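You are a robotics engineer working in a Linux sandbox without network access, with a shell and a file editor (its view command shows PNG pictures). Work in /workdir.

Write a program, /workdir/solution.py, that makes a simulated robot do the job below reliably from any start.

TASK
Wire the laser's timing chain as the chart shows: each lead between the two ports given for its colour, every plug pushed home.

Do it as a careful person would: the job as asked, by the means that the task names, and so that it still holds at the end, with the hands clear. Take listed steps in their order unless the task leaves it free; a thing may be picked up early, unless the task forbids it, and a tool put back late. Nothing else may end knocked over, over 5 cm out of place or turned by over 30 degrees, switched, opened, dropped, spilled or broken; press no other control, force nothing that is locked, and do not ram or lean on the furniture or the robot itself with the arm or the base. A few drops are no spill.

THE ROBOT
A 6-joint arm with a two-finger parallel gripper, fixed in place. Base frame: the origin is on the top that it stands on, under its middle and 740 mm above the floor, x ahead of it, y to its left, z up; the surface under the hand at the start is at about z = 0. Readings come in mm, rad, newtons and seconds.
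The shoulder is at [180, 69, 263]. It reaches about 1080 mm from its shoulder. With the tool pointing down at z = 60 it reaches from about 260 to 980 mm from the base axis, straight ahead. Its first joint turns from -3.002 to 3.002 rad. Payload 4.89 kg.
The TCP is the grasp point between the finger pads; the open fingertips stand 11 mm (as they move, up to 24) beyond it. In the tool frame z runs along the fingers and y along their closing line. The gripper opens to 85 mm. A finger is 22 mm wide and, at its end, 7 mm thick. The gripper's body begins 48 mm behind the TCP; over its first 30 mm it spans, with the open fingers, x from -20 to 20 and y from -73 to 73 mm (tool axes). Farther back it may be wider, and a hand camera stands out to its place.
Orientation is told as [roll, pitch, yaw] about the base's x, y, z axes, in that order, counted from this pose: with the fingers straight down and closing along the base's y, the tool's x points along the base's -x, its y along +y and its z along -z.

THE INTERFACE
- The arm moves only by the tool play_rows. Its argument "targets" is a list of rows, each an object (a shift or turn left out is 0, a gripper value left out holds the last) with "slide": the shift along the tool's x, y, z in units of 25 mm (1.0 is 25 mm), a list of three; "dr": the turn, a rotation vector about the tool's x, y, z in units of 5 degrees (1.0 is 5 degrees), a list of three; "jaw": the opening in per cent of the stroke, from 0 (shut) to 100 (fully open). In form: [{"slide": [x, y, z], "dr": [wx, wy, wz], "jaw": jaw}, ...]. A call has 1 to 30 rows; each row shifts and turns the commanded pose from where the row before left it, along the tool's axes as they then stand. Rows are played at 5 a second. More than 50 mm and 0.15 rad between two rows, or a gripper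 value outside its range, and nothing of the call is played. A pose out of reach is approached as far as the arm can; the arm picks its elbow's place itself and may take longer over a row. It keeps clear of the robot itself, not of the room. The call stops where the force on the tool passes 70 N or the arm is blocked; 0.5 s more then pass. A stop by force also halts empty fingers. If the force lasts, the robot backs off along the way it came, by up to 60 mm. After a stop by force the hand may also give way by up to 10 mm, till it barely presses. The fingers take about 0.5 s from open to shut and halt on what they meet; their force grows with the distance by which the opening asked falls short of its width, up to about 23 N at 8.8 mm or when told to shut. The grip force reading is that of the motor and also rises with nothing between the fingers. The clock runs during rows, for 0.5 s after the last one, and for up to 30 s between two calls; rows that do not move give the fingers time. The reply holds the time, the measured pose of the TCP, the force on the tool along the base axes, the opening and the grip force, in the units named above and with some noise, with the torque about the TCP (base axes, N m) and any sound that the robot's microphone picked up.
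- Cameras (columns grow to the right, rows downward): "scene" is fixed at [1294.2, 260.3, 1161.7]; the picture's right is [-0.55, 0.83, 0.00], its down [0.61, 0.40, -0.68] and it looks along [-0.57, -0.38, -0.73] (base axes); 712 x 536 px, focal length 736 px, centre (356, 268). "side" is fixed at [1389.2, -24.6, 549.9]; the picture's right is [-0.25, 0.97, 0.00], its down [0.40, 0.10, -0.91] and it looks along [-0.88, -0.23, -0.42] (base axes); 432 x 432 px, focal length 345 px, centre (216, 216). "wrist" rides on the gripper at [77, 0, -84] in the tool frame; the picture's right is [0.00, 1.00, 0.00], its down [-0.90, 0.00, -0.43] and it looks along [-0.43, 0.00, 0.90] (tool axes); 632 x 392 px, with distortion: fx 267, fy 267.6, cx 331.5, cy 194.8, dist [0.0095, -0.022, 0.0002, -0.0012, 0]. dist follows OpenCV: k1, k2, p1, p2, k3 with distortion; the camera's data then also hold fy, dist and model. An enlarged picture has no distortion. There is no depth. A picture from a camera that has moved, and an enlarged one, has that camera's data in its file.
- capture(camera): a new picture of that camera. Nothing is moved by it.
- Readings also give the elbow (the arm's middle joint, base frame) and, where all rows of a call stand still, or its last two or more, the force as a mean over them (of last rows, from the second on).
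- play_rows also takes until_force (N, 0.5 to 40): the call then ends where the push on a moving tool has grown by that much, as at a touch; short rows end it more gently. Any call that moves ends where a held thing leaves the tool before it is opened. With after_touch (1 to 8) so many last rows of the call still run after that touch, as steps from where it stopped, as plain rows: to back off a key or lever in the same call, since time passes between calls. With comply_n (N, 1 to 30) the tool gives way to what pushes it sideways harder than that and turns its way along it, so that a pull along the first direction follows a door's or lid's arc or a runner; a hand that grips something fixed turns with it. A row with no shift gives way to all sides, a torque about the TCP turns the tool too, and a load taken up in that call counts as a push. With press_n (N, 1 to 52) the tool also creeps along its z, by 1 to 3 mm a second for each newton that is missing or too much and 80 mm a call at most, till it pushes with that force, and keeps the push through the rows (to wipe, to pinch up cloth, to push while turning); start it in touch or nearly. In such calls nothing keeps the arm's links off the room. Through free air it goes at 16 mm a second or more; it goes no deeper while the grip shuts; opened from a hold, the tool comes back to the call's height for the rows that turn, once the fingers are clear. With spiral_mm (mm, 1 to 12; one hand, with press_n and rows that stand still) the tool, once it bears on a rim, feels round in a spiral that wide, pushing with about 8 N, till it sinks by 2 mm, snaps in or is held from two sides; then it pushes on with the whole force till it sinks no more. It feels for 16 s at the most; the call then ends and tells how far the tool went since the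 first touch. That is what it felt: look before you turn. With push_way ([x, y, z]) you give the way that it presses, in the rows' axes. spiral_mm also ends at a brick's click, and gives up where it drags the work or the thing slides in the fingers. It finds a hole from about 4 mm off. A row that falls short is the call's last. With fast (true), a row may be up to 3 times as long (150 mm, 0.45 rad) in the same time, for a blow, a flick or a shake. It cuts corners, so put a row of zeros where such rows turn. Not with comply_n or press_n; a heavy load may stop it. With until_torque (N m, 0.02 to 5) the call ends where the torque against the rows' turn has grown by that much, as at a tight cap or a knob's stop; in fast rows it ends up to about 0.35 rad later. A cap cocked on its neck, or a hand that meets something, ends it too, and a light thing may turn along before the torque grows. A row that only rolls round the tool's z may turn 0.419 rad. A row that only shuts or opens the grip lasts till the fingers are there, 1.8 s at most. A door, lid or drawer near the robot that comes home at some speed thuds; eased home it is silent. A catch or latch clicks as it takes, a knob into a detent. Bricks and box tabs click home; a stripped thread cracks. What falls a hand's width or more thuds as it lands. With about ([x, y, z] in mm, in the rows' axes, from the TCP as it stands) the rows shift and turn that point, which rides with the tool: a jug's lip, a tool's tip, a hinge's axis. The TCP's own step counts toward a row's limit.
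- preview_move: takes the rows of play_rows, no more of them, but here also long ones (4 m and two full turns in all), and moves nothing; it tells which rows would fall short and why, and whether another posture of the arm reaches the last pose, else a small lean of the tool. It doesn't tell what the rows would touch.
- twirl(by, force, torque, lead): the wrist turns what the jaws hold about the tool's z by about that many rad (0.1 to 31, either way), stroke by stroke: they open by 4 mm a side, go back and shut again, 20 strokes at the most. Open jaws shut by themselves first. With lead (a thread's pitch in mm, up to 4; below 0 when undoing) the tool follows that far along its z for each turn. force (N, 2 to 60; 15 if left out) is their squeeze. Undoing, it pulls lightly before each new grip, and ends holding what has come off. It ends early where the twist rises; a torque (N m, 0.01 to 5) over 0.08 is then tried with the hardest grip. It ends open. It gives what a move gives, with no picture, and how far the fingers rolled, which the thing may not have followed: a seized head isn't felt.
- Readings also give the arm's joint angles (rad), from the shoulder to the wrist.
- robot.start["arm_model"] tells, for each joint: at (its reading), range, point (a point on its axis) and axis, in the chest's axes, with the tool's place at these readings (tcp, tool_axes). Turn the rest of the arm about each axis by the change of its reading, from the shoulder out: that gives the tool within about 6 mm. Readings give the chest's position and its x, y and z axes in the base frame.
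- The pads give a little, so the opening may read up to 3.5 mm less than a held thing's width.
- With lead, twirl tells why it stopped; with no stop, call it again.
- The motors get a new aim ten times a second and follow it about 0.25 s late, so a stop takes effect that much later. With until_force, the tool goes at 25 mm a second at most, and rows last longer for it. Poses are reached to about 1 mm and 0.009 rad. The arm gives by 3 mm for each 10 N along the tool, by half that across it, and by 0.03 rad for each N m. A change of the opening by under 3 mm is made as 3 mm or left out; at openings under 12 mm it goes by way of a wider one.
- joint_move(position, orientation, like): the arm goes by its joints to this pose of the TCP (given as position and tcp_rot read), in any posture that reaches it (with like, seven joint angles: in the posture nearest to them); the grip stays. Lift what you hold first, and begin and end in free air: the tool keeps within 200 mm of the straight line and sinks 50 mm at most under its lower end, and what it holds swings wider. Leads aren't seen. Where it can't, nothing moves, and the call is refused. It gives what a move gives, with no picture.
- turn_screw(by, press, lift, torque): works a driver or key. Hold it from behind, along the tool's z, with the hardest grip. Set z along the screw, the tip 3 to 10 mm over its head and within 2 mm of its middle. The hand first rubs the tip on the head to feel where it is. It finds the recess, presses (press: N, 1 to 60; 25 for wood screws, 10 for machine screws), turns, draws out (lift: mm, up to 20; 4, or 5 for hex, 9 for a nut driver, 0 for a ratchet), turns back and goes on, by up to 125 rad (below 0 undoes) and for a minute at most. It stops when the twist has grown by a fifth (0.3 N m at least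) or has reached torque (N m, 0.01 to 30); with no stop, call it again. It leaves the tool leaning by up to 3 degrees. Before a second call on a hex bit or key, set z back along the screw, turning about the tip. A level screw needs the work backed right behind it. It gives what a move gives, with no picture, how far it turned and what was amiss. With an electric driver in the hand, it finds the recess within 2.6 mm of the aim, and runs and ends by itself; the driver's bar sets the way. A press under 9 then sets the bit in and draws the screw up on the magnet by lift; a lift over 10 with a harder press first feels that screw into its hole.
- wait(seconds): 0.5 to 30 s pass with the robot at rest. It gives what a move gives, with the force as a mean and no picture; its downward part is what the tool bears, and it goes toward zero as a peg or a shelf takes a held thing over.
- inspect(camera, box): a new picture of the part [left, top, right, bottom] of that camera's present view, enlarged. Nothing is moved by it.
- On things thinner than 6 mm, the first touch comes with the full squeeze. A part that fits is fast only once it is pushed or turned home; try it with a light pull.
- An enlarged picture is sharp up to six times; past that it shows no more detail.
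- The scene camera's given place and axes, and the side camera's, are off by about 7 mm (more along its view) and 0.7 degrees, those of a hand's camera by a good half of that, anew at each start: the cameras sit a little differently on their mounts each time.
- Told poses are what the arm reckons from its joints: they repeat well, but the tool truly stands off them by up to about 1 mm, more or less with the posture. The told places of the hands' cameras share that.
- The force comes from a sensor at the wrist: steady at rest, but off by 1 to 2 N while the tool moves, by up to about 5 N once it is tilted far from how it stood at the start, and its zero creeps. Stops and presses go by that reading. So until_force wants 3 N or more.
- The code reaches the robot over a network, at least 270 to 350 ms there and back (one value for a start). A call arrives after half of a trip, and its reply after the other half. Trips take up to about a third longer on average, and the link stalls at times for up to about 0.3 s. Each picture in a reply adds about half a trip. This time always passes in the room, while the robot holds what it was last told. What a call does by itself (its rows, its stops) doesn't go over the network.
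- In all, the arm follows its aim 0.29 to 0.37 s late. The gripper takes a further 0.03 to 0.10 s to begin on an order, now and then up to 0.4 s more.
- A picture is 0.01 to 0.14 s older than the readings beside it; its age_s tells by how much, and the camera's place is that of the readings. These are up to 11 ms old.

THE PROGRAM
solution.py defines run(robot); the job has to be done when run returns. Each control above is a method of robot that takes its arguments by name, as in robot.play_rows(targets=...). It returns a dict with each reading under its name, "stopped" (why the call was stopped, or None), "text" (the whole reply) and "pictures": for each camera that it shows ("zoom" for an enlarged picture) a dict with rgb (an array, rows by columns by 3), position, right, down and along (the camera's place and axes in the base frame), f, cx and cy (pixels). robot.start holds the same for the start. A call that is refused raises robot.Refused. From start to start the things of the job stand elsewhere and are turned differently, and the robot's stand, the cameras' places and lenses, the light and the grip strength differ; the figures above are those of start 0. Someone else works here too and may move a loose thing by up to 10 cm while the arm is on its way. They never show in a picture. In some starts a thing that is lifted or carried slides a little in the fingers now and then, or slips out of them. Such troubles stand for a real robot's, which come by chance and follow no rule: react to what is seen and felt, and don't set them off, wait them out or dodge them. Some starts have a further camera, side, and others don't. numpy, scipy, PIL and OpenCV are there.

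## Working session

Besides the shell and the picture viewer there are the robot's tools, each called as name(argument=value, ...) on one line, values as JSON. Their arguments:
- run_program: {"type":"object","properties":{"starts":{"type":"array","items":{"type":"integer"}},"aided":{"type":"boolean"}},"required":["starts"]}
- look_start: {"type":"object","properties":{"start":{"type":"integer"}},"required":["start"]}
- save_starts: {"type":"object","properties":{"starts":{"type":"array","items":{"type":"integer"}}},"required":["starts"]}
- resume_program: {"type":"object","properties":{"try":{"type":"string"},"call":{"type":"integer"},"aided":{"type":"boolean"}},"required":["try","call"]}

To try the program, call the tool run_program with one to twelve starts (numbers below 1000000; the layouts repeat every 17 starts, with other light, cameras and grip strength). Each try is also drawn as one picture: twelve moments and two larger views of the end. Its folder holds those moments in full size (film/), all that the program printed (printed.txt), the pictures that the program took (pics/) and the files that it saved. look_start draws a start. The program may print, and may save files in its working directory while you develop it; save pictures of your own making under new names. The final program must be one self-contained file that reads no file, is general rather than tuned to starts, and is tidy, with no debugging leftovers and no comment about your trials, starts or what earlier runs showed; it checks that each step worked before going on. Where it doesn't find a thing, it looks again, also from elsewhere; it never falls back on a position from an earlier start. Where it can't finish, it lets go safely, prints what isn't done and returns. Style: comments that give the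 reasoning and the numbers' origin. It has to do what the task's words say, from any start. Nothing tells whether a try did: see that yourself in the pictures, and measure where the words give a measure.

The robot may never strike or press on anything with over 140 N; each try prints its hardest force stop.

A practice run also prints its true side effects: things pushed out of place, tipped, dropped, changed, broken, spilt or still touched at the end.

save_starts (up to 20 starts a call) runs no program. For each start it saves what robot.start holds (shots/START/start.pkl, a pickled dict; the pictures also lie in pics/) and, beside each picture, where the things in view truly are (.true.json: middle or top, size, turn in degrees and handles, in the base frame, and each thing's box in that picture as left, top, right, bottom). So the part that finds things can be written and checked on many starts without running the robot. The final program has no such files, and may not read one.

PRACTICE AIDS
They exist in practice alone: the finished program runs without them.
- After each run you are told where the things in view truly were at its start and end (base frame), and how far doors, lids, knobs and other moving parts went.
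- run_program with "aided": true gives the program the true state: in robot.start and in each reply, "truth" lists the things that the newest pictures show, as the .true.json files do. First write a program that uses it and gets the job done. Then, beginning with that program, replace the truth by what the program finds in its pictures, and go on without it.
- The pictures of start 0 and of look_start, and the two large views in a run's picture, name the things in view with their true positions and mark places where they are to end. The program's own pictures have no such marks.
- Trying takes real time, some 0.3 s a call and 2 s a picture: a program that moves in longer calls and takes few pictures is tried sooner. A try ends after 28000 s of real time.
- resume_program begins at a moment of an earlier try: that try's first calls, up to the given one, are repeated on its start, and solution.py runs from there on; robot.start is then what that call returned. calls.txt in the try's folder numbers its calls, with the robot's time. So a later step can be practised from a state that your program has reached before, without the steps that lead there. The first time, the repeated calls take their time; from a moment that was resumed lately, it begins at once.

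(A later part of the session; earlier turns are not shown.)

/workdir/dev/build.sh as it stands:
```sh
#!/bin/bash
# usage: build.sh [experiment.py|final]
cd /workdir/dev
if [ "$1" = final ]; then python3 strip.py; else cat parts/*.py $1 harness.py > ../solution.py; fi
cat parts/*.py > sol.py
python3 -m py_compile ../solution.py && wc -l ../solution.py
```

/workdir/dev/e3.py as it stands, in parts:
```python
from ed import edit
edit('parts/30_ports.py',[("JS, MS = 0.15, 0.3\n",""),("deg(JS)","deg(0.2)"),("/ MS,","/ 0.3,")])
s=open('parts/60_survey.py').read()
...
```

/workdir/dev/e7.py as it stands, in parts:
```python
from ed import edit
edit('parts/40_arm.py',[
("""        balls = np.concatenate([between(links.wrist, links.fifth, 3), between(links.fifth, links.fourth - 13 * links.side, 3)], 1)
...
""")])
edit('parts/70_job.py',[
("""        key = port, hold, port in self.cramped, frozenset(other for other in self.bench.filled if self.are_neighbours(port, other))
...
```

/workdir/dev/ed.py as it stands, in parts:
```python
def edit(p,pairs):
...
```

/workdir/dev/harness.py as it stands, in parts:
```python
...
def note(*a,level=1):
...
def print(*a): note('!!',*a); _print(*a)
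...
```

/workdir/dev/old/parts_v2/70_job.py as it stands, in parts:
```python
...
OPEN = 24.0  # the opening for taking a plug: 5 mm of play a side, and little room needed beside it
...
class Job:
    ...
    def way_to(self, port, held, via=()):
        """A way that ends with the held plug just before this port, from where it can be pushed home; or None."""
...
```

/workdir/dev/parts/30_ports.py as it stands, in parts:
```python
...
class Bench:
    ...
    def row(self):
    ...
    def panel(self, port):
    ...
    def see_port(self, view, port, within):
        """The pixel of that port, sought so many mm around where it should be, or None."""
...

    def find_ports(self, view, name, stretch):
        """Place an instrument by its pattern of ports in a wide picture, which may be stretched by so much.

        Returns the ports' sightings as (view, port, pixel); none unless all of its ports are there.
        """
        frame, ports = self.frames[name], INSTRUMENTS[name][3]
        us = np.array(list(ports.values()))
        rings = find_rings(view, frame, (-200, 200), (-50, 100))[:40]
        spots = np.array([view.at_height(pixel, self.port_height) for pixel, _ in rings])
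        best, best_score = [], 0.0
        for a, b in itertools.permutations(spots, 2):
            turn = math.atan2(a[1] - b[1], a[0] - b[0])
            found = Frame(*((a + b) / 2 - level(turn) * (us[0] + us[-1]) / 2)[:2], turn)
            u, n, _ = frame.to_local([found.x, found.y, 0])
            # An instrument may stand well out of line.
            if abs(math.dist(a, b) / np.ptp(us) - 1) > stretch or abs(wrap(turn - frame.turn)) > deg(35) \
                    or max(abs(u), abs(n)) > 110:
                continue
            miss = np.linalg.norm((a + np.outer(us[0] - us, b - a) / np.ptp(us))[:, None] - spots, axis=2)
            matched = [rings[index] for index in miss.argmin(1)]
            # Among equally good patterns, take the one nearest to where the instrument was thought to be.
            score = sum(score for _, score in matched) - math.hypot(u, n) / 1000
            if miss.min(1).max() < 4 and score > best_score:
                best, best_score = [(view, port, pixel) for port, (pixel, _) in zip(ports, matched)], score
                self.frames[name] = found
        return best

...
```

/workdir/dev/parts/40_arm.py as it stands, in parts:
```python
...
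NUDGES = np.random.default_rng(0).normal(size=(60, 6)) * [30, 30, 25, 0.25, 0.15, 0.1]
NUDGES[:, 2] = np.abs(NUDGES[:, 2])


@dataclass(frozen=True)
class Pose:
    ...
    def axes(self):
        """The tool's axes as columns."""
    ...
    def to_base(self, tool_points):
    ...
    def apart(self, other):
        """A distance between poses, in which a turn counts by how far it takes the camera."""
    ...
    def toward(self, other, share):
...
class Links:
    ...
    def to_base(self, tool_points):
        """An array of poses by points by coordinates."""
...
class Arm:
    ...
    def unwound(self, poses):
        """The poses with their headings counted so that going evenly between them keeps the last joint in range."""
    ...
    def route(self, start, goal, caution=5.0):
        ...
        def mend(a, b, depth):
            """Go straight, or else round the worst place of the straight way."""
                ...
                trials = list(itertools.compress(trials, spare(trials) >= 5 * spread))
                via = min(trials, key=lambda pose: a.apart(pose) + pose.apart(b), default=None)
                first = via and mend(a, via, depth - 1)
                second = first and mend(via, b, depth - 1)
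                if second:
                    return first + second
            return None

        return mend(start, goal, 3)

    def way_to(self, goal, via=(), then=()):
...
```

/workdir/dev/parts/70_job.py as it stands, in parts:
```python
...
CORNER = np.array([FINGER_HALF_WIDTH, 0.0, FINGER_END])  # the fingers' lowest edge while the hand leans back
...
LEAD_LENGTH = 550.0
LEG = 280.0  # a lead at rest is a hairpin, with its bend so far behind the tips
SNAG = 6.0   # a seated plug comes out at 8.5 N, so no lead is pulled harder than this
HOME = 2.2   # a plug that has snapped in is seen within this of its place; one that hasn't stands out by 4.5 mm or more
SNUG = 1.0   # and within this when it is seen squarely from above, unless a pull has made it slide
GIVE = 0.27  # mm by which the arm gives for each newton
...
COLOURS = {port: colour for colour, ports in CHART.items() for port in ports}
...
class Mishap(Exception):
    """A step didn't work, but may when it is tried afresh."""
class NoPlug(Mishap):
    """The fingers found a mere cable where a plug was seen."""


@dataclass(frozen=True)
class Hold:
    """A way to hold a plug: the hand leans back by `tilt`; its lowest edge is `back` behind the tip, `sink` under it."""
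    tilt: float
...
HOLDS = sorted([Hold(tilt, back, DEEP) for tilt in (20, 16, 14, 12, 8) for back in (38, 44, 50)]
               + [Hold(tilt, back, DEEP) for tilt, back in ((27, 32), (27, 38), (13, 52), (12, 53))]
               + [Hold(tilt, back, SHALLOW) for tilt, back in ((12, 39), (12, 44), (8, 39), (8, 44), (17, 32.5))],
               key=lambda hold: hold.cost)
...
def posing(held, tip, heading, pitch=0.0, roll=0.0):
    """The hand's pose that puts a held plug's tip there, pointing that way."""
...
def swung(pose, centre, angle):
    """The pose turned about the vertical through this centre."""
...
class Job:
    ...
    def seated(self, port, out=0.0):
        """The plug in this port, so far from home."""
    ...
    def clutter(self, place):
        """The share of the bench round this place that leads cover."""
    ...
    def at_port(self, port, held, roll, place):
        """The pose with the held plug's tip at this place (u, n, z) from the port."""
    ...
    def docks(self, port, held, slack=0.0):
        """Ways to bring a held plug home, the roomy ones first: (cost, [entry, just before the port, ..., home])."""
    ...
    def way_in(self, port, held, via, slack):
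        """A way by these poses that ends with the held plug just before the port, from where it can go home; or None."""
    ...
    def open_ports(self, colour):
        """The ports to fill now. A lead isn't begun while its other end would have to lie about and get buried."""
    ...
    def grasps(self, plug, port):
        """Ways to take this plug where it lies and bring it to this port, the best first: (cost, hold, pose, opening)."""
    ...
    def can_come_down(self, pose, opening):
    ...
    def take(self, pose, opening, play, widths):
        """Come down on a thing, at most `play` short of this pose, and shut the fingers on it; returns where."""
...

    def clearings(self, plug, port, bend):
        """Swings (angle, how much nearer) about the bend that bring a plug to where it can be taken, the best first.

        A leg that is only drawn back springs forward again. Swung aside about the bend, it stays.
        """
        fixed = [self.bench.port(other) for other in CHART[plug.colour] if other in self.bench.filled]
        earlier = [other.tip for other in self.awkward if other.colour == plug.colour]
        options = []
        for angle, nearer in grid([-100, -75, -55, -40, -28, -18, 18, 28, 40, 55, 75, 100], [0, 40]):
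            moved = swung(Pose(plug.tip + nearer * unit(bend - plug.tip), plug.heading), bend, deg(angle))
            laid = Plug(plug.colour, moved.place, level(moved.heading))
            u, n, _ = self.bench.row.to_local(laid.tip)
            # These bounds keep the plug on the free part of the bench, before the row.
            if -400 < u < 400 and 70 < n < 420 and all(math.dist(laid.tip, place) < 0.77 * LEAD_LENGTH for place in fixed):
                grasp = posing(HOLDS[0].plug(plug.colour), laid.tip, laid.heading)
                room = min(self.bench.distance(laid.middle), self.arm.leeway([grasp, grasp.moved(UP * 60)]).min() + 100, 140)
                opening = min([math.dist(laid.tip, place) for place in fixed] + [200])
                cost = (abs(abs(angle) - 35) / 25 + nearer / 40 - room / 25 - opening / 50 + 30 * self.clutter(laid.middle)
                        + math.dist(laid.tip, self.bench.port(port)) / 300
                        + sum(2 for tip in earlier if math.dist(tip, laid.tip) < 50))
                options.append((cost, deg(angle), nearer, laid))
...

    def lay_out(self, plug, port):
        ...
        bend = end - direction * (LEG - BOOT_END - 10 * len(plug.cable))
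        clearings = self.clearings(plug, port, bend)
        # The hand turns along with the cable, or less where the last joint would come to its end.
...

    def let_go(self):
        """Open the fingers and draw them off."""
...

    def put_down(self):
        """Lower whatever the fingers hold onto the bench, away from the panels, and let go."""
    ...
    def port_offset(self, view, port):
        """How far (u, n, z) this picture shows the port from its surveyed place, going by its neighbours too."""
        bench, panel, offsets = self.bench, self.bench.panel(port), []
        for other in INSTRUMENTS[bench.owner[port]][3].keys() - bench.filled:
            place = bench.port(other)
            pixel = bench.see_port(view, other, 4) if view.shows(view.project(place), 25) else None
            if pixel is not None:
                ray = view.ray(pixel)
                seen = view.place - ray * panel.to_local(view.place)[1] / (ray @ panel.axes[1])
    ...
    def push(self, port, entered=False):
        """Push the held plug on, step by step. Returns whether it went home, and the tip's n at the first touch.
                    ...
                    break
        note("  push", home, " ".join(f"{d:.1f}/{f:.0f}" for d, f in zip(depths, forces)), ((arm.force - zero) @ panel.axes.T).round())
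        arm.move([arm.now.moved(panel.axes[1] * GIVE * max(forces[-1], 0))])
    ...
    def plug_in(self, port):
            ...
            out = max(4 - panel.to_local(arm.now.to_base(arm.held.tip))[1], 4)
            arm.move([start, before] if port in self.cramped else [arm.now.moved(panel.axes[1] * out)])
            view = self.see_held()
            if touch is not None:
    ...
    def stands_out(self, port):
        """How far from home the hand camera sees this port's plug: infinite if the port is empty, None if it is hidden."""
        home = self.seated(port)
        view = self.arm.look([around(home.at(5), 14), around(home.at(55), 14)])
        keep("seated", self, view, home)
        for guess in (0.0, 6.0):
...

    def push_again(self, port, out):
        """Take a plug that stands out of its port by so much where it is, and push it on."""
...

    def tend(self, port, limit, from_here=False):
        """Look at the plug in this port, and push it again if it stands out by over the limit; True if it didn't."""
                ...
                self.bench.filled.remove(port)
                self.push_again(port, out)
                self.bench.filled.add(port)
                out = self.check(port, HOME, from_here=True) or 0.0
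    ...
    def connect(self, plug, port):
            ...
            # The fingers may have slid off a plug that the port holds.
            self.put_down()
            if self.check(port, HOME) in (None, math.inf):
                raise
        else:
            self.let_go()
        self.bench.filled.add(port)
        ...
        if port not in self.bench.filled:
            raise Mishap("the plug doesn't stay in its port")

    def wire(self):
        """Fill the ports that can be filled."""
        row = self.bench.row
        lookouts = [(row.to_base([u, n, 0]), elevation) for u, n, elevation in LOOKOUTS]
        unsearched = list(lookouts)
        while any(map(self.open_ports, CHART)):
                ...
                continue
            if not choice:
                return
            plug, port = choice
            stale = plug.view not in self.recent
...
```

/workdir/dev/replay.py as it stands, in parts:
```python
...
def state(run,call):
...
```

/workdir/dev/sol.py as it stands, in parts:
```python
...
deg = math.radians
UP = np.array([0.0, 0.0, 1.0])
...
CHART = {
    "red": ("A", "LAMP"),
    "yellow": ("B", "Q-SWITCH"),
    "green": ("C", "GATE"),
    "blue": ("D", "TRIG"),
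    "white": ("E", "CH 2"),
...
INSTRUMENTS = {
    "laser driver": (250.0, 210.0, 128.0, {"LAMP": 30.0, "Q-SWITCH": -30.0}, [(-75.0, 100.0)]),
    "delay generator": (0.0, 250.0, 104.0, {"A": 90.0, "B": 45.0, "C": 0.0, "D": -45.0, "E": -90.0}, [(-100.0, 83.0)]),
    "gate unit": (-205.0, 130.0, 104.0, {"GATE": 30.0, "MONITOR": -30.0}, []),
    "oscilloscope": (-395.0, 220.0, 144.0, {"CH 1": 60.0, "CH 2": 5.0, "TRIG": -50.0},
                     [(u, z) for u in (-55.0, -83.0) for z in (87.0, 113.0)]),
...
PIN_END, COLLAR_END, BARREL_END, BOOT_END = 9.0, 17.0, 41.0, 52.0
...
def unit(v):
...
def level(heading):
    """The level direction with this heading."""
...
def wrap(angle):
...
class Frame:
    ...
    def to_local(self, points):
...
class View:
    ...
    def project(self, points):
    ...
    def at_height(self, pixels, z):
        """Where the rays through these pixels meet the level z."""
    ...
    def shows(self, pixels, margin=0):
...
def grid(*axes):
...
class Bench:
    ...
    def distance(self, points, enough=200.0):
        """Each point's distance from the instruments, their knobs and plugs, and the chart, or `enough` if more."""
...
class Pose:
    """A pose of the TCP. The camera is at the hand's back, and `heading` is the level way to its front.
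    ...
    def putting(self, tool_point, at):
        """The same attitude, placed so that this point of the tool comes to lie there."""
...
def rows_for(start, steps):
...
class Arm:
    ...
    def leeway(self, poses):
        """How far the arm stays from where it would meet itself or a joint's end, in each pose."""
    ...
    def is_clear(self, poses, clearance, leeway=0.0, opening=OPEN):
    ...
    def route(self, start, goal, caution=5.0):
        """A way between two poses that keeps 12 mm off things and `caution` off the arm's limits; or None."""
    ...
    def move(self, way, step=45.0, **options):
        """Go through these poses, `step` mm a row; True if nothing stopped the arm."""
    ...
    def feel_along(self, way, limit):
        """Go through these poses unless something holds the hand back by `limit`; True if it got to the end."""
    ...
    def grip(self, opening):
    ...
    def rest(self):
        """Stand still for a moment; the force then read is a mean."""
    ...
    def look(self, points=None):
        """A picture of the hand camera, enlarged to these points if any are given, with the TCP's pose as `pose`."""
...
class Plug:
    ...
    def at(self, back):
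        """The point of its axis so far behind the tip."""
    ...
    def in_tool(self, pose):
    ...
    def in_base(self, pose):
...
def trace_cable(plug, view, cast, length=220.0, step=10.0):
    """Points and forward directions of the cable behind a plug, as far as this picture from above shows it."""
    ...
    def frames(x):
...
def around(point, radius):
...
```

```bash
cd /workdir/dev; cat ed.py; cat > e8.py <<'E'
from ed import edit
edit('parts/40_arm.py',[
("""        return mend(start, goal, 3)
""","""        def by_hubs():
            \"\"\"Ways that do the turning over the open bench.\"\"\"
            hubs = [replace(start.toward(goal, share), place=self.bench.row.to_base(place), roll=0.0)
                    for place in HUBS for share in (0.5, 1, 0)]
            for hub in sorted(self.unwound(hubs), key=lambda hub: start.apart(hub) + hub.apart(goal))[:6]:
                first = mend(start, hub, 2)
                second = first and mend(hub, goal, 2)
                yield second and first + second

        return mend(start, goal, 3) or next(filter(None, by_hubs()), None)
"""),
("""NUDGES[:, 2] = np.abs(NUDGES[:, 2])
""","""NUDGES[:, 2] = np.abs(NUDGES[:, 2])
HUBS = ((-130, 150, 130), (0, 170, 130), (150, 170, 130))  # places (u, n, z) before the row where the hand has room to turn
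"""),
])
edit('parts/30_ports.py',[
("""    def find_ports(self, view, name, stretch):""",
"""    def sight_ports(self, view, name, within):
        \"\"\"The pixels of this instrument's free ports that the picture shows.\"\"\"
        pixels = {port: self.see_port(view, port, within) for port in INSTRUMENTS[name][3]
                  if port not in self.filled and view.shows(view.project(self.port(port)), 25)}
        return {port: pixel for port, pixel in pixels.items() if pixel is not None}

    def follow(self, view, name):
        \"\"\"Shift an instrument that a push has slid to where this picture, if steep enough, shows its free ports.\"\"\"
        shifts = [view.at_height(pixel, self.port_height) - self.port(port)
                  for port, pixel in self.sight_ports(view, name, 7).items() if view.ray(pixel)[2] < -0.5]
        shift = np.mean(shifts or [np.zeros(3)], axis=0)
        if np.linalg.norm(shift) > 1.6:  # less than that may be the error of the arm's told pose
            note("  slid", name, (shift @ self.frames[name].axes.T).round(1), len(shifts))
            self.frames[name].x += shift[0]
            self.frames[name].y += shift[1]

    def find_ports(self, view, name, stretch):"""),
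])
edit('parts/70_job.py',[
(("""        bench, panel, offsets = self.bench, self.bench.panel(port), []""","""        note("  ports\""""),
"""        bench, panel, offsets = self.bench, self.bench.panel(port), []
        for other, pixel in bench.sight_ports(view, bench.owner[port], 4).items():
            ray = view.ray(pixel)
            seen = view.place - ray * panel.to_local(view.place)[1] / (ray @ panel.axes[1])
            offsets.append((seen - bench.port(other)) @ panel.axes.T)
"""),
])
E
python3 e8.py; sed -n '/def port_offset/,/def push/p' parts/70_job.py
```

```text
def edit(p,pairs):
    s=open(p).read()
    for a,b in pairs:
        if isinstance(a,tuple):
            i=s.index(a[0]); j=s.index(a[1],i); s=s[:i]+b+s[j:]
        else:
            assert s.count(a)==1,(s.count(a),a); s=s.replace(a,b)
    open(p,'w').write(s)
    def port_offset(self, view, port):
        """How far (u, n, z) this picture shows the port from its surveyed place, going by its neighbours too."""
        bench, panel, offsets = self.bench, self.bench.panel(port), []
        for other, pixel in bench.sight_ports(view, bench.owner[port], 4).items():
            ray = view.ray(pixel)
            seen = view.place - ray * panel.to_local(view.place)[1] / (ray @ panel.axes[1])
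            offsets.append((seen - bench.port(other)) @ panel.axes.T)
        note("  ports", np.round(offsets, 1).tolist())
        return np.median(offsets + [np.zeros(3)] * (len(offsets) % 2 == 0), axis=0)

    def push(self, port, entered=False):
```

```bash
cd /workdir/dev; cat > e8.py <<'E'
from ed import edit
edit('parts/70_job.py',[
('''    """The fingers found a mere cable where a plug was seen."""
''','''    """The fingers found a mere cable where a plug was seen."""


class OutOfReach(Mishap):
    """The hand can't get at a lead's loose end."""
'''),
(('''    def clearings(self, plug, port, bend):''','''    def let_go(self):'''),
'''    def clearings(self, plug, bend):
        """Swings about the bend that bring a plug into the open, the best first: (angle, how much nearer, the plug then).

        A leg that is only drawn back springs forward again. Swung aside about the bend, it stays.
        """
        fixed = [self.bench.port(other) for other in CHART[plug.colour] if other in self.bench.filled]
        earlier = [other.tip for other in self.awkward if other.colour == plug.colour]
        options = []
        for angle, nearer in grid([-100, -75, -55, -40, -28, -18, 18, 28, 40, 55, 75, 100], [0, 40, -70, -150, -230]):
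            moved = swung(Pose(plug.tip + nearer * unit(bend - plug.tip), plug.heading), bend, deg(angle))
            laid = Plug(plug.colour, moved.place, level(moved.heading))
            u, n, _ = self.bench.row.to_local(laid.tip)
            # These bounds keep the plug on the free part of the bench, before the row.
            if -400 < u < 400 and 70 < n < 420 and all(math.dist(laid.tip, place) < 0.77 * LEAD_LENGTH for place in fixed):
                grasp = posing(HOLDS[0].plug(plug.colour), laid.tip, laid.heading)
                room = min(self.bench.distance(laid.middle), self.arm.leeway([grasp, grasp.moved(UP * 60)]).min() + 100, 140)
                opening = min([math.dist(laid.tip, place) for place in fixed] + [200])
                cost = (abs(abs(angle) - 35) / 25 + abs(nearer) / 40 - room / 25 - opening / 50 + 30 * self.clutter(laid.middle)
                        + min(math.dist(laid.tip, self.bench.port(port)) for port in self.open_ports(plug.colour)) / 300
                        + sum(2 for tip in earlier if math.dist(tip, laid.tip) < 50))
                options.append((cost, deg(angle), nearer, laid))
        return [option[1:] for option in sorted(options, key=lambda option: option[0])]

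    def layings(self, plug, port):
        """Ways to lay a plug down in the open, the best first: (a pinch, the way on from there)."""
        arm = self.arm
        end, direction = plug.cable[-1] if plug.cable else (plug.at(BOOT_END), plug.axis)
        bend = end - direction * (LEG - BOOT_END - 10 * len(plug.cable))
        clearings, pinches = self.clearings(plug, bend), list(itertools.islice(self.pinches(plug), 20))
        # Clearings from where the plug can go straight to its port come first.
        direct = (clearing for clearing in clearings[:36] if any(self.grasps(clearing[2], port)))
        for some in (itertools.islice(direct, 5), itertools.islice(direct, 5), clearings[:10]) if pinches else ():
            # The hand turns along with the cable, or less where the last joint would come to its end.
            for share, pinch, (angle, nearer, _) in itertools.product((1, 0.5, 0), pinches, some):
                pose, opening, skew, _ = pinch
                back, turn = unit((bend - pose.place) * [1, 1, 0]), share * (angle - deg(skew))
                goal = swung(pose.moved(nearer * back + 2 * UP, heading=turn - angle), bend, angle)
                # If there is room, draw the plug out from under what lies on it; then lift it over the other leads.
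                drawn = pose.moved(50 * back + 5 * UP)
                drawn = drawn if plug.under and self.can_come_down(drawn, opening) else pose.moved(15 * UP)
                start, lifted, above = arm.unwound([pose, drawn.moved(45 * UP), goal.moved(55 * UP)])
                if abs(above.heading - start.heading - turn) < 1 and self.can_come_down(goal, opening) \\
                        and (way := arm.route(lifted, above)):
                    yield pinch, [drawn, lifted] + way + [goal]

    def lay_out(self, plug, port):
        """Take a plug that can't go to its port as it lies, and lay it down in the open."""
        arm = self.arm
        plug.cable = max([plug.cable] + [trace_cable(plug, view, self.cast) for view in self.recent], key=len)
        for (pose, opening, skew, radius), way in itertools.islice(self.layings(plug, port), 60):
            if arm.way_to(pose.moved(UP * 40), then=[pose] + way):
                note("  laying", self.bench.row.to_local(pose.place).round(), "to", self.bench.row.to_local(way[-1].place).round(), round(math.degrees(wrap(way[-1].heading - pose.heading))), "skew", skew, "r", radius, plug.under)
                self.take(pose, opening, radius + 0.4 - pose.to_base(CORNER)[2], (radius / 2, 2 * radius + 2.5))
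                done = arm.feel_along(way, SNAG)
                moved = plug.in_tool(pose.moved(0, heading=-deg(skew))).in_base(arm.now)
                self.loose = [moved if other is plug else other for other in self.loose]
                if not done:
                    self.missed.append(pose)
                    raise Mishap("the lead is caught")
                return self.let_go()
        self.awkward += [plug] * 4  # so that any other plug is tried before this one is again
        raise OutOfReach("neither the plug nor its cable can be reached")

    def take_seated(self, port, out):
        """Take hold of the plug that stands so far out of this port. Returns its way out of there, or None."""
        arm = self.arm
        for hold in HOLDS:
            held = hold.plug(COLOURS[port])
            for _, (*way_in, home) in itertools.islice(self.docks(port, held), 1):
                pose = self.at_port(port, held, home.roll, (0, out - PIN_END, 0))
                off = pose.moved(-22 * pose.axes[:, 2])
                way = arm.is_clear([off], 2.5) and arm.way_to(off, then=[pose, home])
                if way and arm.move(way, jaw=OPEN + 3) and arm.move([pose], until_force=SNAG):
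                    arm.grip(0)
                    if arm.width < 11:
                        return self.let_go()
                    arm.held = held
                    return way_in[::-1]
        return None

    def draw_out(self, port):
        """Unplug a lead whose other end is lost or out of reach, and draw it into the open by the plug from this port."""
        arm, place = self.arm, self.bench.port(port)
        self.bench.filled.remove(port)
        way_out = self.take_seated(port, 0.0)
        if not way_out:
            return self.bench.filled.add(port)
        self.recent, self.spots = [], []
        self.loose = [plug for plug in self.loose if plug.colour != COLOURS[port]]
        if arm.move(way_out, until_force=FIRM):
            # The farther the plug goes, the more of the lead comes after it.
            spots = sorted(self.bench.row.to_base(grid([-250, 0, 250], [280], [80])), key=lambda spot: -math.dist(spot, place))
            goals = [Pose(spot, math.atan2(*(spot - place)[1::-1]) + deg(aside), arm.now.tilt)
                     for spot in spots for aside in (0, 40, -40)]
            ways = (arm.way_to(goal) for goal in goals if arm.is_clear([goal], 15, 15))
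            arm.feel_along(next(filter(None, ways), [arm.now]), SNAG)
        self.put_down()

'''),
(('''    def push(self, port, entered=False):''','''        note("  push"'''),
'''    def push(self, port, travel=7.6, force=13):
        """Push the held plug on, step by step. Returns whether it went home, and the tip's n at the first touch.

        In its port a plug gives by 3 mm while the force grows to 11 N, and snaps in at 15 N. It is home `travel` after
        the first touch, where it stands up to `force`, unless the instrument slides: that takes 17 N or more.
        Beside the port it doesn't give.
        """
        arm, panel = self.arm, self.bench.panel(port)
        arm.rest()
        zero = arm.force
        depths, forces = [panel.to_local(arm.now.to_base(arm.held.tip))[1]], [0.0]
        home, touch, roll = False, None, arm.now.roll
        tilts = [self.at_port(port, arm.held, roll, (0, depths[0], 0)).tilt]
        while depths[-1] > (touch or 0) - 11 and forces[-1] < 28 and len(depths) < 34:
            now, step = arm.now, 1.7 if forces[-1] < 7 else 1.2
            aim = max(depths[-1] - GIVE * forces[-1] - step, -PIN_END)
            tilts.append(self.at_port(port, arm.held, roll, (0, aim, 0)).tilt)
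            tip = now.to_base(arm.held.tip) - step * panel.axes[1]
            goal = now.moved(0, tilt=tilts[-1] - tilts[-2]).putting(arm.held.tip, tip)
            # Two rows that stand still make the force a mean.
            arm.reading = arm.robot.play_rows(targets=rows_for(now, [goal]) + [{}, {}])
            depths.append(panel.to_local(arm.now.to_base(arm.held.tip))[1])
            forces.append((arm.force - zero) @ panel.axes[1])
            if len(depths) > 3 and depths[-4] - depths[-1] < 0.5 and forces[-1] - forces[-4] < 1.5:
                home = touch is not None and touch - depths[-1] > travel - 0.6  # the arm goes no farther
                break
            if touch is None and forces[-1] > 3.5:
                touch = depths[-1] if forces[-1] - forces[-2] > 4 else np.interp(3.5, forces[-2:], depths[-2:])
            if touch is not None:
                gone, stands = touch - depths[-1], depths[-2] - depths[-1] < 0.7
                home = gone > travel - 1.8 and stands and forces[-1] > force or gone > travel + 1.5 and forces[-1] > 13
                if home or gone < 1.2 and forces[-1] > force - 1:
                    break
'''),
('''            arm.move([start, before] if port in self.cramped else [arm.now.moved(panel.axes[1] * out)])
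''','''            arm.move([start, before] if port in self.cramped else [arm.now.moved(panel.axes[1] * out)], until_force=FIRM)
'''),
('''        home = self.seated(port)
        view = self.arm.look([around(home.at(5), 14), around(home.at(55), 14)])
''','''        view = self.arm.look([around(place, 14) for place in self.seated(port).at(np.array([5.0, 55.0]))])
        self.bench.follow(view, self.bench.owner[port])
        home = self.seated(port)
'''),
(('''    def push_again(self, port, out):''','''    def tend('''),''),
('''                self.push_again(port, out)
''','''                if self.take_seated(port, out):
                    self.push(port, out, force=18)
                    self.let_go()
'''),
('''            raise Mishap("the plug doesn't stay in its port")
''','''            raise Mishap("the plug doesn't stay in its port")
        # The lead's first plug may have been drawn out on the way; it is easier to get at before more leads lie on it.
        for other in set(CHART[plug.colour]) & self.bench.filled - {port}:
            self.tend(other, HOME)
            if other not in self.bench.filled:
                raise Mishap(f"its other plug has come out of {other}")
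'''),
('''SNAG = 6.0   # a seated plug comes out at 8.5 N, so no lead is pulled harder than this
''','''SNAG = 6.0   # a seated plug comes out at 8.5 N, so no lead is pulled harder than this
FIRM = 16.0  # unless its plug is meant to come out
'''),
(('''            if not choice:
                return
''','''            plug, port = choice'''),
'''            if begun := [port for colour in missing for port in set(CHART[colour]) & self.bench.filled]:
                print(f"{COLOURS[begun[0]]} lead: its loose end is not found")
                self.failures[COLOURS[begun[0]]] += 4
                self.draw_out(begun[0])
                unsearched = [(self.arm.now.place, 85)] + lookouts
                continue
            if not choice:
                return
'''),
('''                self.put_down()
                unsearched.insert(0, (self.arm.now.place, 85))
''','''                self.put_down()
                for other in set(CHART[plug.colour]) & self.bench.filled if isinstance(mishap, OutOfReach) else ():
                    self.draw_out(other)
                unsearched.insert(0, (self.arm.now.place, 85))
'''),
])
E
python3 e8.py; ./build.sh empty.py; cat > t48.py <<'E'
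from replay import *
import time
np.set_printoptions(precision=1,suppress=True,linewidth=200)
job=state('038_start3013',341); arm=job.arm; row=job.bench.row
plug=[p for p in job.loose if p.colour=='blue'][0]
t=time.time()
for (pose,op,skew,r),way in itertools.islice(job.layings(plug,'TRIG'),5): print(row.to_local(pose.place),row.to_local(way[-1].place),round(math.degrees(wrap(way[-1].heading-pose.heading))),len(way),round(time.time()-t,1))
E
python3 t48.py; time python3 t51.py | sed -n 10,20p
```

```text
2018 ../solution.py
costs {'TRIG': 15.5, 'CH 2': 6.0, 'MONITOR': 1.0, 'CH 1': 3.0} {'CH 2': {'TRIG'}, 'CH 1': {'TRIG', 'CH 2'}}
[-224.6  150.3   28.1] [-81.6 149.   30.1] -28 4 3.7
[-224.6  150.3   28.1] [-27.1 207.6  30.1] -28 4 3.7
[-224.6  150.3   28.1] [ 24.4 148.5  30.1] -40 4 3.7
[-224.6  150.3   28.1] [-35.3 314.9  30.1] -18 4 3.7
[-224.6  150.3   28.1] [-81.6 149.   30.1] -28 4 3.7
[-31.9   0.   30.6] 16.46590767239249 [-32.8   0.   30.8] 16.0
   9.5 -65 True [19.2  8.4 12.2] [13.  3. -9.] [-2.9  0.9]
   9.5 -65 True [16.1  8.4 12.2] [ 6.  3. -9.] [-2.9  0.9]
   13.0 -60 True [6.1 2.2 3.4] [ 6.  8. -9.] [-2.9  0.5]
   13.5 -60 True [24.3  2.2  3.4] [20.  8. -9.] [-2.9  0.9]
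   15.0 -60 True [23.3  4.3  3.4] [13.  3. -9.] [-2.9  0.8]
   15.0 -60 True [21.   4.3  3.4] [ 6.  3. -9.] [-2.9  0.8]
   13.5 -65 True [13.2  4.9 12.2] [ 6.  8. -9.] [-2.9  0.6]
   14.0 -65 True [20.4  4.9 12.2] [20.  8. -9.] [-2.9  1. ]

   9.5 -65 True [19.9  9.  12.5] [13.  3. -9.] [-2.9  1. ]
real	0m23.886s
user	0m36.182s
sys	0m1.098s
```

```bash
cd /workdir/dev; cat > e8.py <<'E'
from ed import edit
edit('parts/70_job.py',[
("def clearings(self, plug, bend):","def clearings(self, plug, port, bend):"),
("+ min(math.dist(laid.tip, self.bench.port(port)) for port in self.open_ports(plug.colour)) / 300","+ math.dist(laid.tip, self.bench.port(port)) / 300"),
("self.clearings(plug, bend)","self.clearings(plug, port, bend)"),
("self.failures[COLOURS[begun[0]]] += 4","self.failures[COLOURS[begun[0]]] += 3"),
])
E
python3 e8.py; cat > exp_draw.py <<'E'

_connect = Job.connect
_drawn = set()
def _connect2(self, plug, port):
    _connect(self, plug, port)
    if plug.colour in ("blue", "red") and plug.colour not in _drawn and len(set(CHART[plug.colour]) & self.bench.filled) == 1:
        _drawn.add(plug.colour)
        print("FORCED draw_out", port)
        self.draw_out(port)
        note("  drawn", port in self.bench.filled, self.bench.row.to_local(self.arm.now.place).round())
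Job.connect = _connect2
E
./build.sh exp_draw.py
```

```text
2028 ../solution.py
```

run_program(starts=[3013,3016,3047,3050,3009,3011], aided=true)

```text
start 3013: the program ran to its end; ended at 1308 s after 680 calls; force stops 0; side effects: none; picture: runs/039_start3013/film.png
truly, at the start (base frame, mm): green lead middle [505.0, -556.0, 3.0]; green plug middle [432.0, -414.0, 7.0], turned -135.0 degrees; green plug middle [397.0, -438.0, 7.0], turned 24.0 degrees; white lead middle [198.0, -111.0, 3.0]; white plug middle [288.0, -243.0, 7.0], turned 36.0 degrees; white plug middle [250.0, -262.0, 7.0], turned -162.0 degrees; red lead middle [297.0, -598.0, 3.0]; red plug middle [241.0, -444.0, 6.0], turned 26.0 degrees; red plug middle [205.0, -471.0, 6.0], turned 26.0 degrees; orange lead middle [111.0, -240.0, 3.0]; orange plug middle [232.0, -345.0, 7.0], turned 50.0 degrees; orange plug middle [199.0, -374.0, 7.0], turned -148.0 degrees; yellow lead middle [325.0, -775.0, 3.0]; yellow plug middle [309.0, -615.0, 7.0], turned 7.0 degrees; yellow plug middle [266.0, -626.0, 7.0], turned -133.0 degrees; blue lead middle [-45.0, -316.0, 3.0]
truly, at the end (base frame, mm): green lead middle [225.0, -455.0, 25.0]; green plug middle [58.0, -465.0, 40.0], turned 121.0 degrees; green plug middle [181.0, -589.0, 40.0], turned 7.0 degrees; white lead middle [83.0, -347.0, 20.0]; white plug middle [-94.0, -314.0, 40.0], turned -45.0 degrees; white plug middle [118.0, -526.0, 40.0], turned 133.0 degrees; red lead middle [358.0, -653.0, 18.0]; red plug middle [372.0, -780.0, 39.0], turned 129.0 degrees; red plug middle [245.0, -653.0, 40.0], turned 132.0 degrees; orange lead middle [87.0, -283.0, 15.0]; orange plug middle [-55.0, -353.0,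 40.0], turned -46.0 degrees; orange plug middle [15.0, -423.0, 39.0], turned -36.0 degrees; yellow lead middle [373.0, -657.0, 16.0]; yellow plug middle [330.0, -737.0, 40.0], turned -41.0 degrees; yellow plug middle [214.0, -621.0, 40.0], turned -44.0 degrees; blue lead middle [24.0, -381.0, 21.0]
FORCED draw_out A
red lead to A: the fingers came down on something
FORCED draw_out D
blue lead to TRIG: the lead is caught
All twelve plugs are home.
real 1146 s, cpu 91 s

start 3016: the program ran to its end; ended at 1238 s after 615 calls; force stops 0; side effects: none; picture: runs/039_start3016/film.png
truly, at the start (base frame, mm): green lead middle [838.0, -11.0, 3.0]; green plug middle [681.0, 18.0, 7.0], turned -82.0 degrees; green plug middle [679.0, -25.0, 7.0], turned 77.0 degrees; white lead middle [245.0, -24.0, 3.0]; white plug middle [386.0, 59.0, 7.0], turned -79.0 degrees; white plug middle [396.0, 17.0, 7.0], turned 107.0 degrees; red lead middle [622.0, -248.0, 3.0]; red plug middle [468.0, -211.0, 7.0], turned 78.0 degrees; red plug middle [459.0, -253.0, 7.0], turned 34.0 degrees; orange lead middle [317.0, -2.0, 4.0]; orange plug middle [471.0, -51.0, 6.0], turned -113.0 degrees; orange plug middle [449.0, -89.0, 7.0], turned -112.0 degrees; yellow lead middle [815.0, -228.0, 3.0]; yellow plug middle [658.0, -193.0, 7.0], turned -53.0 degrees; yellow plug middle [656.0, -246.0, 7.0], turned 114.0 degrees; blue lead middle [236.0, -205.0, 3.0]
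truly, at the end (base frame, mm): green lead middle [459.0, -141.0, 14.0]; green plug middle [545.0, -288.0, 40.0], turned 173.0 degrees; green plug middle [370.0, -288.0, 40.0], turned 35.0 degrees; white lead middle [298.0, -184.0, 16.0]; white plug middle [155.0, -257.0, 40.0], turned -10.0 degrees; white plug middle [455.0, -288.0, 40.0], turned 16.0 degrees; red lead middle [706.0, -201.0, 30.0]; red plug middle [635.0, -288.0, 40.0], turned -180.0 degrees; red plug middle [815.0, -288.0, 40.0], turned -180.0 degrees; orange lead middle [269.0, -145.0, 17.0]; orange plug middle [209.0, -268.0, 40.0], turned 167.0 degrees; orange plug middle [310.0, -288.0, 40.0], turned 125.0 degrees; yellow lead middle [668.0, -152.0, 12.0]; yellow plug middle [755.0, -288.0, 40.0], turned 176.0 degrees; yellow plug middle [590.0, -288.0, 40.0], turned 9.0 degrees; blue lead middle [327.0, -164.0, 15.0]
FORCED draw_out D
FORCED draw_out A
All twelve plugs are home.
real 1073 s, cpu 90 s

start 3047: the program ran to its end; ended at 1253 s after 615 calls; force stops 0; side effects: none; picture: runs/039_start3047/film.png
truly, at the start (base frame, mm): green lead middle [505.0, -556.0, 3.0]; green plug middle [432.0, -414.0, 7.0], turned -135.0 degrees; green plug middle [397.0, -438.0, 7.0], turned 24.0 degrees; white lead middle [198.0, -111.0, 3.0]; white plug middle [288.0, -243.0, 7.0], turned 36.0 degrees; white plug middle [250.0, -262.0, 7.0], turned -162.0 degrees; red lead middle [297.0, -598.0, 3.0]; red plug middle [241.0, -444.0, 6.0], turned 26.0 degrees; red plug middle [205.0, -471.0, 6.0], turned 26.0 degrees; orange lead middle [111.0, -240.0, 3.0]; orange plug middle [232.0, -345.0, 7.0], turned 50.0 degrees; orange plug middle [199.0, -374.0, 7.0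], turned -148.0 degrees; yellow lead middle [325.0, -775.0, 3.0]; yellow plug middle [309.0, -615.0, 7.0], turned 7.0 degrees; yellow plug middle [266.0, -626.0, 7.0], turned -133.0 degrees; blue lead middle [-45.0, -316.0, 3.0]
truly, at the end (base frame, mm): green lead middle [116.0, -423.0, 30.0]; green plug middle [58.0, -465.0, 40.0], turned -42.0 degrees; green plug middle [181.0, -589.0, 40.0], turned 135.0 degrees; white lead middle [52.0, -326.0, 28.0]; white plug middle [-94.0, -313.0, 40.0], turned -44.0 degrees; white plug middle [118.0, -525.0, 40.0], turned 127.0 degrees; red lead middle [316.0, -665.0, 25.0]; red plug middle [245.0, -653.0, 40.0], turned 136.0 degrees; red plug middle [373.0, -780.0, 40.0], turned 139.0 degrees; orange lead middle [76.0, -274.0, 16.0]; orange plug middle [-56.0, -352.0, 39.0], turned -41.0 degrees; orange plug middle [15.0, -423.0, 40.0], turned -39.0 degrees; yellow lead middle [312.0, -685.0, 12.0]; yellow plug middle [330.0, -737.0, 40.0], turned 132.0 degrees; yellow plug middle [213.0, -621.0, 40.0], turned 132.0 degrees; blue lead middle [69.0, -377.0, 23.0]
yellow lead to B: the fingers came down on something
FORCED draw_out A
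FORCED draw_out D
All twelve plugs are home.
real 1173 s, cpu 85 s

start 3050: the program ran to its end; ended at 1310 s after 665 calls; force stops 0; side effects: none; picture: runs/039_start3050/film.png
truly, at the start (base frame, mm): green lead middle [838.0, -11.0, 3.0]; green plug middle [681.0, 18.0, 7.0], turned -82.0 degrees; green plug middle [679.0, -25.0, 7.0], turned 77.0 degrees; white lead middle [245.0, -24.0, 3.0]; white plug middle [386.0, 59.0, 7.0], turned -79.0 degrees; white plug middle [396.0, 17.0, 7.0], turned 107.0 degrees; red lead middle [622.0, -248.0, 3.0]; red plug middle [468.0, -211.0, 7.0], turned 78.0 degrees; red plug middle [459.0, -253.0, 7.0], turned 34.0 degrees; orange lead middle [317.0, -2.0, 4.0]; orange plug middle [471.0, -51.0, 6.0], turned -113.0 degrees; orange plug middle [449.0, -89.0, 7.0], turned -112.0 degrees; yellow lead middle [815.0, -228.0, 3.0]; yellow plug middle [658.0, -193.0, 7.0], turned -53.0 degrees; yellow plug middle [656.0, -246.0, 7.0], turned 114.0 degrees; blue lead middle [236.0, -205.0, 3.0]
truly, at the end (base frame, mm): green lead middle [463.0, -150.0, 22.0]; green plug middle [370.0, -288.0, 40.0], turned 2.0 degrees; green plug middle [545.0, -288.0, 40.0], turned 3.0 degrees; white lead middle [311.0, -170.0, 19.0]; white plug middle [154.0, -255.0, 39.0], turned -10.0 degrees; white plug middle [455.0, -288.0, 40.0], turned 5.0 degrees; red lead middle [698.0, -148.0, 16.0]; red plug middle [635.0, -288.0, 40.0], turned 179.0 degrees; red plug middle [815.0, -288.0, 40.0], turned -179.0 degrees; orange lead middle [313.0, -185.0, 29.0]; orange plug middle [208.0, -266.0, 40.0], turned -11.0 degrees; orange plug middle [310.0, -288.0, 41.0], turned -8.0 degrees; yellow lead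 middle [611.0, -202.0, 24.0]; yellow plug middle [755.0, -288.0, 40.0], turned 30.0 degrees; yellow plug middle [590.0, -288.0, 40.0], turned 149.0 degrees; blue lead middle [307.0, -169.0, 18.0]
yellow lead to B: the plug slipped out of the fingers
FORCED draw_out A
FORCED draw_out D
blue lead to TRIG: the port can't be reached with the plug held so
blue lead to TRIG: the port can't be reached with the plug held so
All twelve plugs are home.
real 1375 s, cpu 100 s

start 3009: the program ran to its end; ended at 1038 s after 543 calls; force stops 0; side effects: none; picture: runs/039_start3009/film.png
truly, at the start (base frame, mm): green lead middle [746.0, -208.0, 3.0]; green plug middle [610.0, -123.0, 6.0], turned 63.0 degrees; green plug middle [592.0, -162.0, 6.0], turned 65.0 degrees; white lead middle [364.0, -169.0, 3.0]; white plug middle [476.0, -55.0, 7.0], turned -65.0 degrees; white plug middle [502.0, -89.0, 7.0], turned -130.0 degrees; red lead middle [726.0, -263.0, 3.0]; red plug middle [571.0, -246.0, 6.0], turned -93.0 degrees; red plug middle [564.0, -275.0, 6.0], turned -90.0 degrees; orange lead middle [276.0, -120.0, 4.0]; orange plug middle [424.0, -187.0, 7.0], turned 25.0 degrees; orange plug middle [396.0, -225.0, 7.0], turned -118.0 degrees; yellow lead middle [782.0, -323.0, 3.0]; yellow plug middle [622.0, -331.0, 7.0], turned 93.0 degrees; yellow plug middle [630.0, -373.0, 7.0], turned 59.0 degrees; blue lead middle [194.0, -388.0, 3.0]
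truly, at the end (base frame, mm): green lead middle [497.0, -295.0, 19.0]; green plug middle [370.0, -438.0, 39.0], turned 168.0 degrees; green plug middle [545.0, -438.0, 40.0], turned 97.0 degrees; white lead middle [307.0, -326.0, 22.0]; white plug middle [155.0, -438.0, 40.0], turned 13.0 degrees; white plug middle [455.0, -438.0, 40.0], turned 7.0 degrees; red lead middle [678.0, -308.0, 21.0]; red plug middle [635.0, -438.0, 40.0], turned 2.0 degrees; red plug middle [821.0, -421.0, 41.0], turned -9.0 degrees; orange lead middle [245.0, -292.0, 14.0]; orange plug middle [210.0, -438.0, 40.0], turned 11.0 degrees; orange plug middle [310.0, -438.0, 40.0], turned 3.0 degrees; yellow lead middle [683.0, -295.0, 14.0]; yellow plug middle [761.0, -423.0, 40.0], turned 156.0 degrees; yellow plug middle [591.0, -438.0, 39.0], turned 44.0 degrees; blue lead middle [287.0, -357.0, 19.0]
FORCED draw_out D
FORCED draw_out A
All twelve plugs are home.
real 969 s, cpu 49 s

start 3011: the program ran to its end; ended at 1244 s after 661 calls; force stops 0; side effects: none; picture: runs/039_start3011/film.png
truly, at the start (base frame, mm): green lead middle [699.0, 75.0, 3.0]; green plug middle [556.0, 2.0, 7.0], turned -45.0 degrees; green plug middle [581.0, -33.0, 7.0], turned 114.0 degrees; white lead middle [254.0, -31.0, 3.0]; white plug middle [414.0, -33.0, 7.0], turned 90.0 degrees; white plug middle [407.0, -76.0, 7.0], turned -108.0 degrees; red lead middle [648.0, -178.0, 3.0]; red plug middle [490.0, -152.0, 7.0], turned -82.0 degrees; red plug middle [489.0, -195.0, 7.0], turned 78.0 degrees; orange lead middle [167.0, -181.0, 3.0]; orange plug middle [320.0, -132.0, 7.0], turned 109.0 degrees; orange plug middle [327.0, -175.0, 7.0], turned -89.0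 degrees; yellow lead middle [726.0, -287.0, 3.0]; yellow plug middle [576.0, -256.0, 7.0], turned -103.0 degrees; yellow plug middle [563.0, -297.0, 7.0], turned 69.0 degrees; blue lead middle [192.0, -314.0, 3.0]
truly, at the end (base frame, mm): green lead middle [491.0, -255.0, 24.0]; green plug middle [320.0, -338.0, 40.0], turned 178.0 degrees; green plug middle [496.0, -338.0, 40.0], turned 88.0 degrees; white lead middle [254.0, -199.0, 19.0]; white plug middle [405.0, -338.0, 40.0], turned 166.0 degrees; white plug middle [104.0, -333.0, 38.0], turned -10.0 degrees; red lead middle [634.0, -252.0, 23.0]; red plug middle [585.0, -338.0, 41.0], turned -176.0 degrees; red plug middle [765.0, -338.0, 40.0], turned 0.0 degrees; orange lead middle [181.0, -197.0, 14.0]; orange plug middle [260.0, -338.0, 40.0], turned 179.0 degrees; orange plug middle [160.0, -339.0, 40.0], turned 2.0 degrees; yellow lead middle [634.0, -208.0, 16.0]; yellow plug middle [705.0, -338.0, 40.0], turned 12.0 degrees; yellow plug middle [540.0, -338.0, 40.0], turned 3.0 degrees; blue lead middle [244.0, -228.0, 12.0]
FORCED draw_out D
white lead to E: the fingers came down on something
FORCED draw_out A
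white lead to E: the port can't be reached with the plug held so
white lead to CH 2: the plug slipped out of the fingers
All twelve plugs are home.
real 1095 s, cpu 85 s
```

```bash
cd /workdir/dev; python3 t49.py $(ls ../runs | grep -e ^039); grep -h "slid " ../runs/039_*/notes.txt | cut -c1-100; sed -n '/== white CH 2/,$p' ../runs/039_start3011/notes.txt | grep -v -e measured -e "  ports" | cut -c1-210
```

```text
039_start3009 B:2,-0 Q-SWITCH:1,0 MONITOR:1,0 CH 1:1,-0 A:1,-0 LAMP:1,-0 C:1,-0 GATE:1,0 E:1,0 CH 2:1,-0
039_start3011 B:1,-0 Q-SWITCH:1,-0 C:2,-0 GATE:1,-1 A:1,-0 LAMP:1,0 MONITOR:1,-1 CH 1:1,-1 E:1,-0 CH 2:-0,5
039_start3013 Q-SWITCH:-0,-0 B:1,-1 A:0,-1 C:-0,-1 GATE:0,0 LAMP:-0,-1 E:1,-1 CH 2:1,-1 MONITOR:0,-1 CH 1:1,-1
039_start3016 B:1,1 Q-SWITCH:1,1 A:1,1 LAMP:1,1 E:1,1 CH 2:2,-1 MONITOR:1,1 CH 1:2,-1 C:1,1 GATE:1,1
039_start3047 Q-SWITCH:0,-0 B:1,-1 A:1,-1 LAMP:1,-0 C:1,-1 GATE:1,-1 E:1,-1 CH 2:0,-1 MONITOR:1,-1 CH 1:-0,-2
039_start3050 B:0,-0 Q-SWITCH:0,-0 A:0,-0 LAMP:0,-0 E:0,-0 CH 2:0,-1 MONITOR:0,-0 CH 1:0,-1 C:0,-0 GATE:0,-0
[254]   slid oscilloscope [ 0.9 -1.6  0. ] 1
[566] == white CH 2 [-105.  124.] 54 0.72 
[566]   laying [-169.  176.   25.] to [-66. 213.  27.] 40 skew 0 r 2.0 set()
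[575] == white CH 2 [-70. 160.] -123 0.85 
[584]   hold Hold(tilt=12, back=53, sink=5.5) 7 0
[591] !! white lead to CH 2: the plug slipped out of the fingers
[598] == white CH 2 [-73. 158.] -120 0.82 
[605]   hold Hold(tilt=12, back=53, sink=5.5) 7 0
[612]   held [-0.7 -1.8  1.3] -4.5 0.37 12.9 28.0
[613]   start [ 1.   2.5 -0.7] [0.2 3.  0. ] 0.0 [5. 5.] None False
[625]   push True 2.6/0 1.0/0 0.1/3 -0.9/5 -1.4/7 -2.6/9 -4.3/10 -6.5/11 -6.7/4 -7.3/7 -8.2/11 -8.8/14 [-3. 14. -0.]
[629]   sits CH 2 [ 0.5 -4.2 -0.4] [0.91 0.73 0.38 0.   0.   0.   1.  ]
[629]   sits CH 2 [1.1 7.6 2. ] [1.   1.   1.   1.   0.85 1.   0.86]
[632]   sits CH 2 [ 0.9 -1.2  0. ] [0.91 0.55 0.77 0.25 0.   0.   0.  ]
[634]   sits E [ 0.3 -0.5  0.8] [1.   0.55 1.   0.92 0.85 0.71 0.86]
[636]   sits LAMP [ 0.6 -0.4  1. ] [1.   1.   1.   0.92 0.77 0.86 0.86]
[638]   sits Q-SWITCH [ 1.1 -0.3  1. ] [0.82 0.82 0.92 1.   0.92 0.86 0.86]
[640]   sits A [ 0.2 -0.9 -0.6] [1.   1.   1.   1.   0.92 1.   1.  ]
[642]   sits B [-0.2 -0.4  0.6] [1.   1.   1.   0.83 0.77 0.86 1.  ]
[644]   sits C [-0.   0.   0.4] [1.   1.   1.   1.   0.77 0.86 0.86]
[646]   sits D [ 0.3 -0.3  0.2] [1.   1.   1.   1.   0.92 0.86 1.  ]
[648]   sits E [ 0.3 -0.4  0.5] [1.   0.55 1.   0.83 0.85 0.71 1.  ]
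[650]   sits GATE [ 0.8 -0.9  0.5] [0.82 1.   1.   0.92 0.92 1.   0.86]
[652]   sits MONITOR [ 0.4 -1.   1. ] [1.   1.   1.   1.   0.92 0.86 0.86]
[654]   sits CH 1 [ 0.9 -0.3  0.5] [1.   1.   1.   1.   0.92 0.86 0.86]
[657]   sits CH 2 [ 0.5 -0.9  0. ] [0.91 0.55 0.77 0.25 0.   0.   0.  ]
[660]   sits TRIG [ 0.9 -0.5  0.5] [1.   1.   1.   1.   0.77 0.86 1.  ]
[661] !! All twelve plugs are home.
[661] !! real 1095 s, cpu 85 s
```

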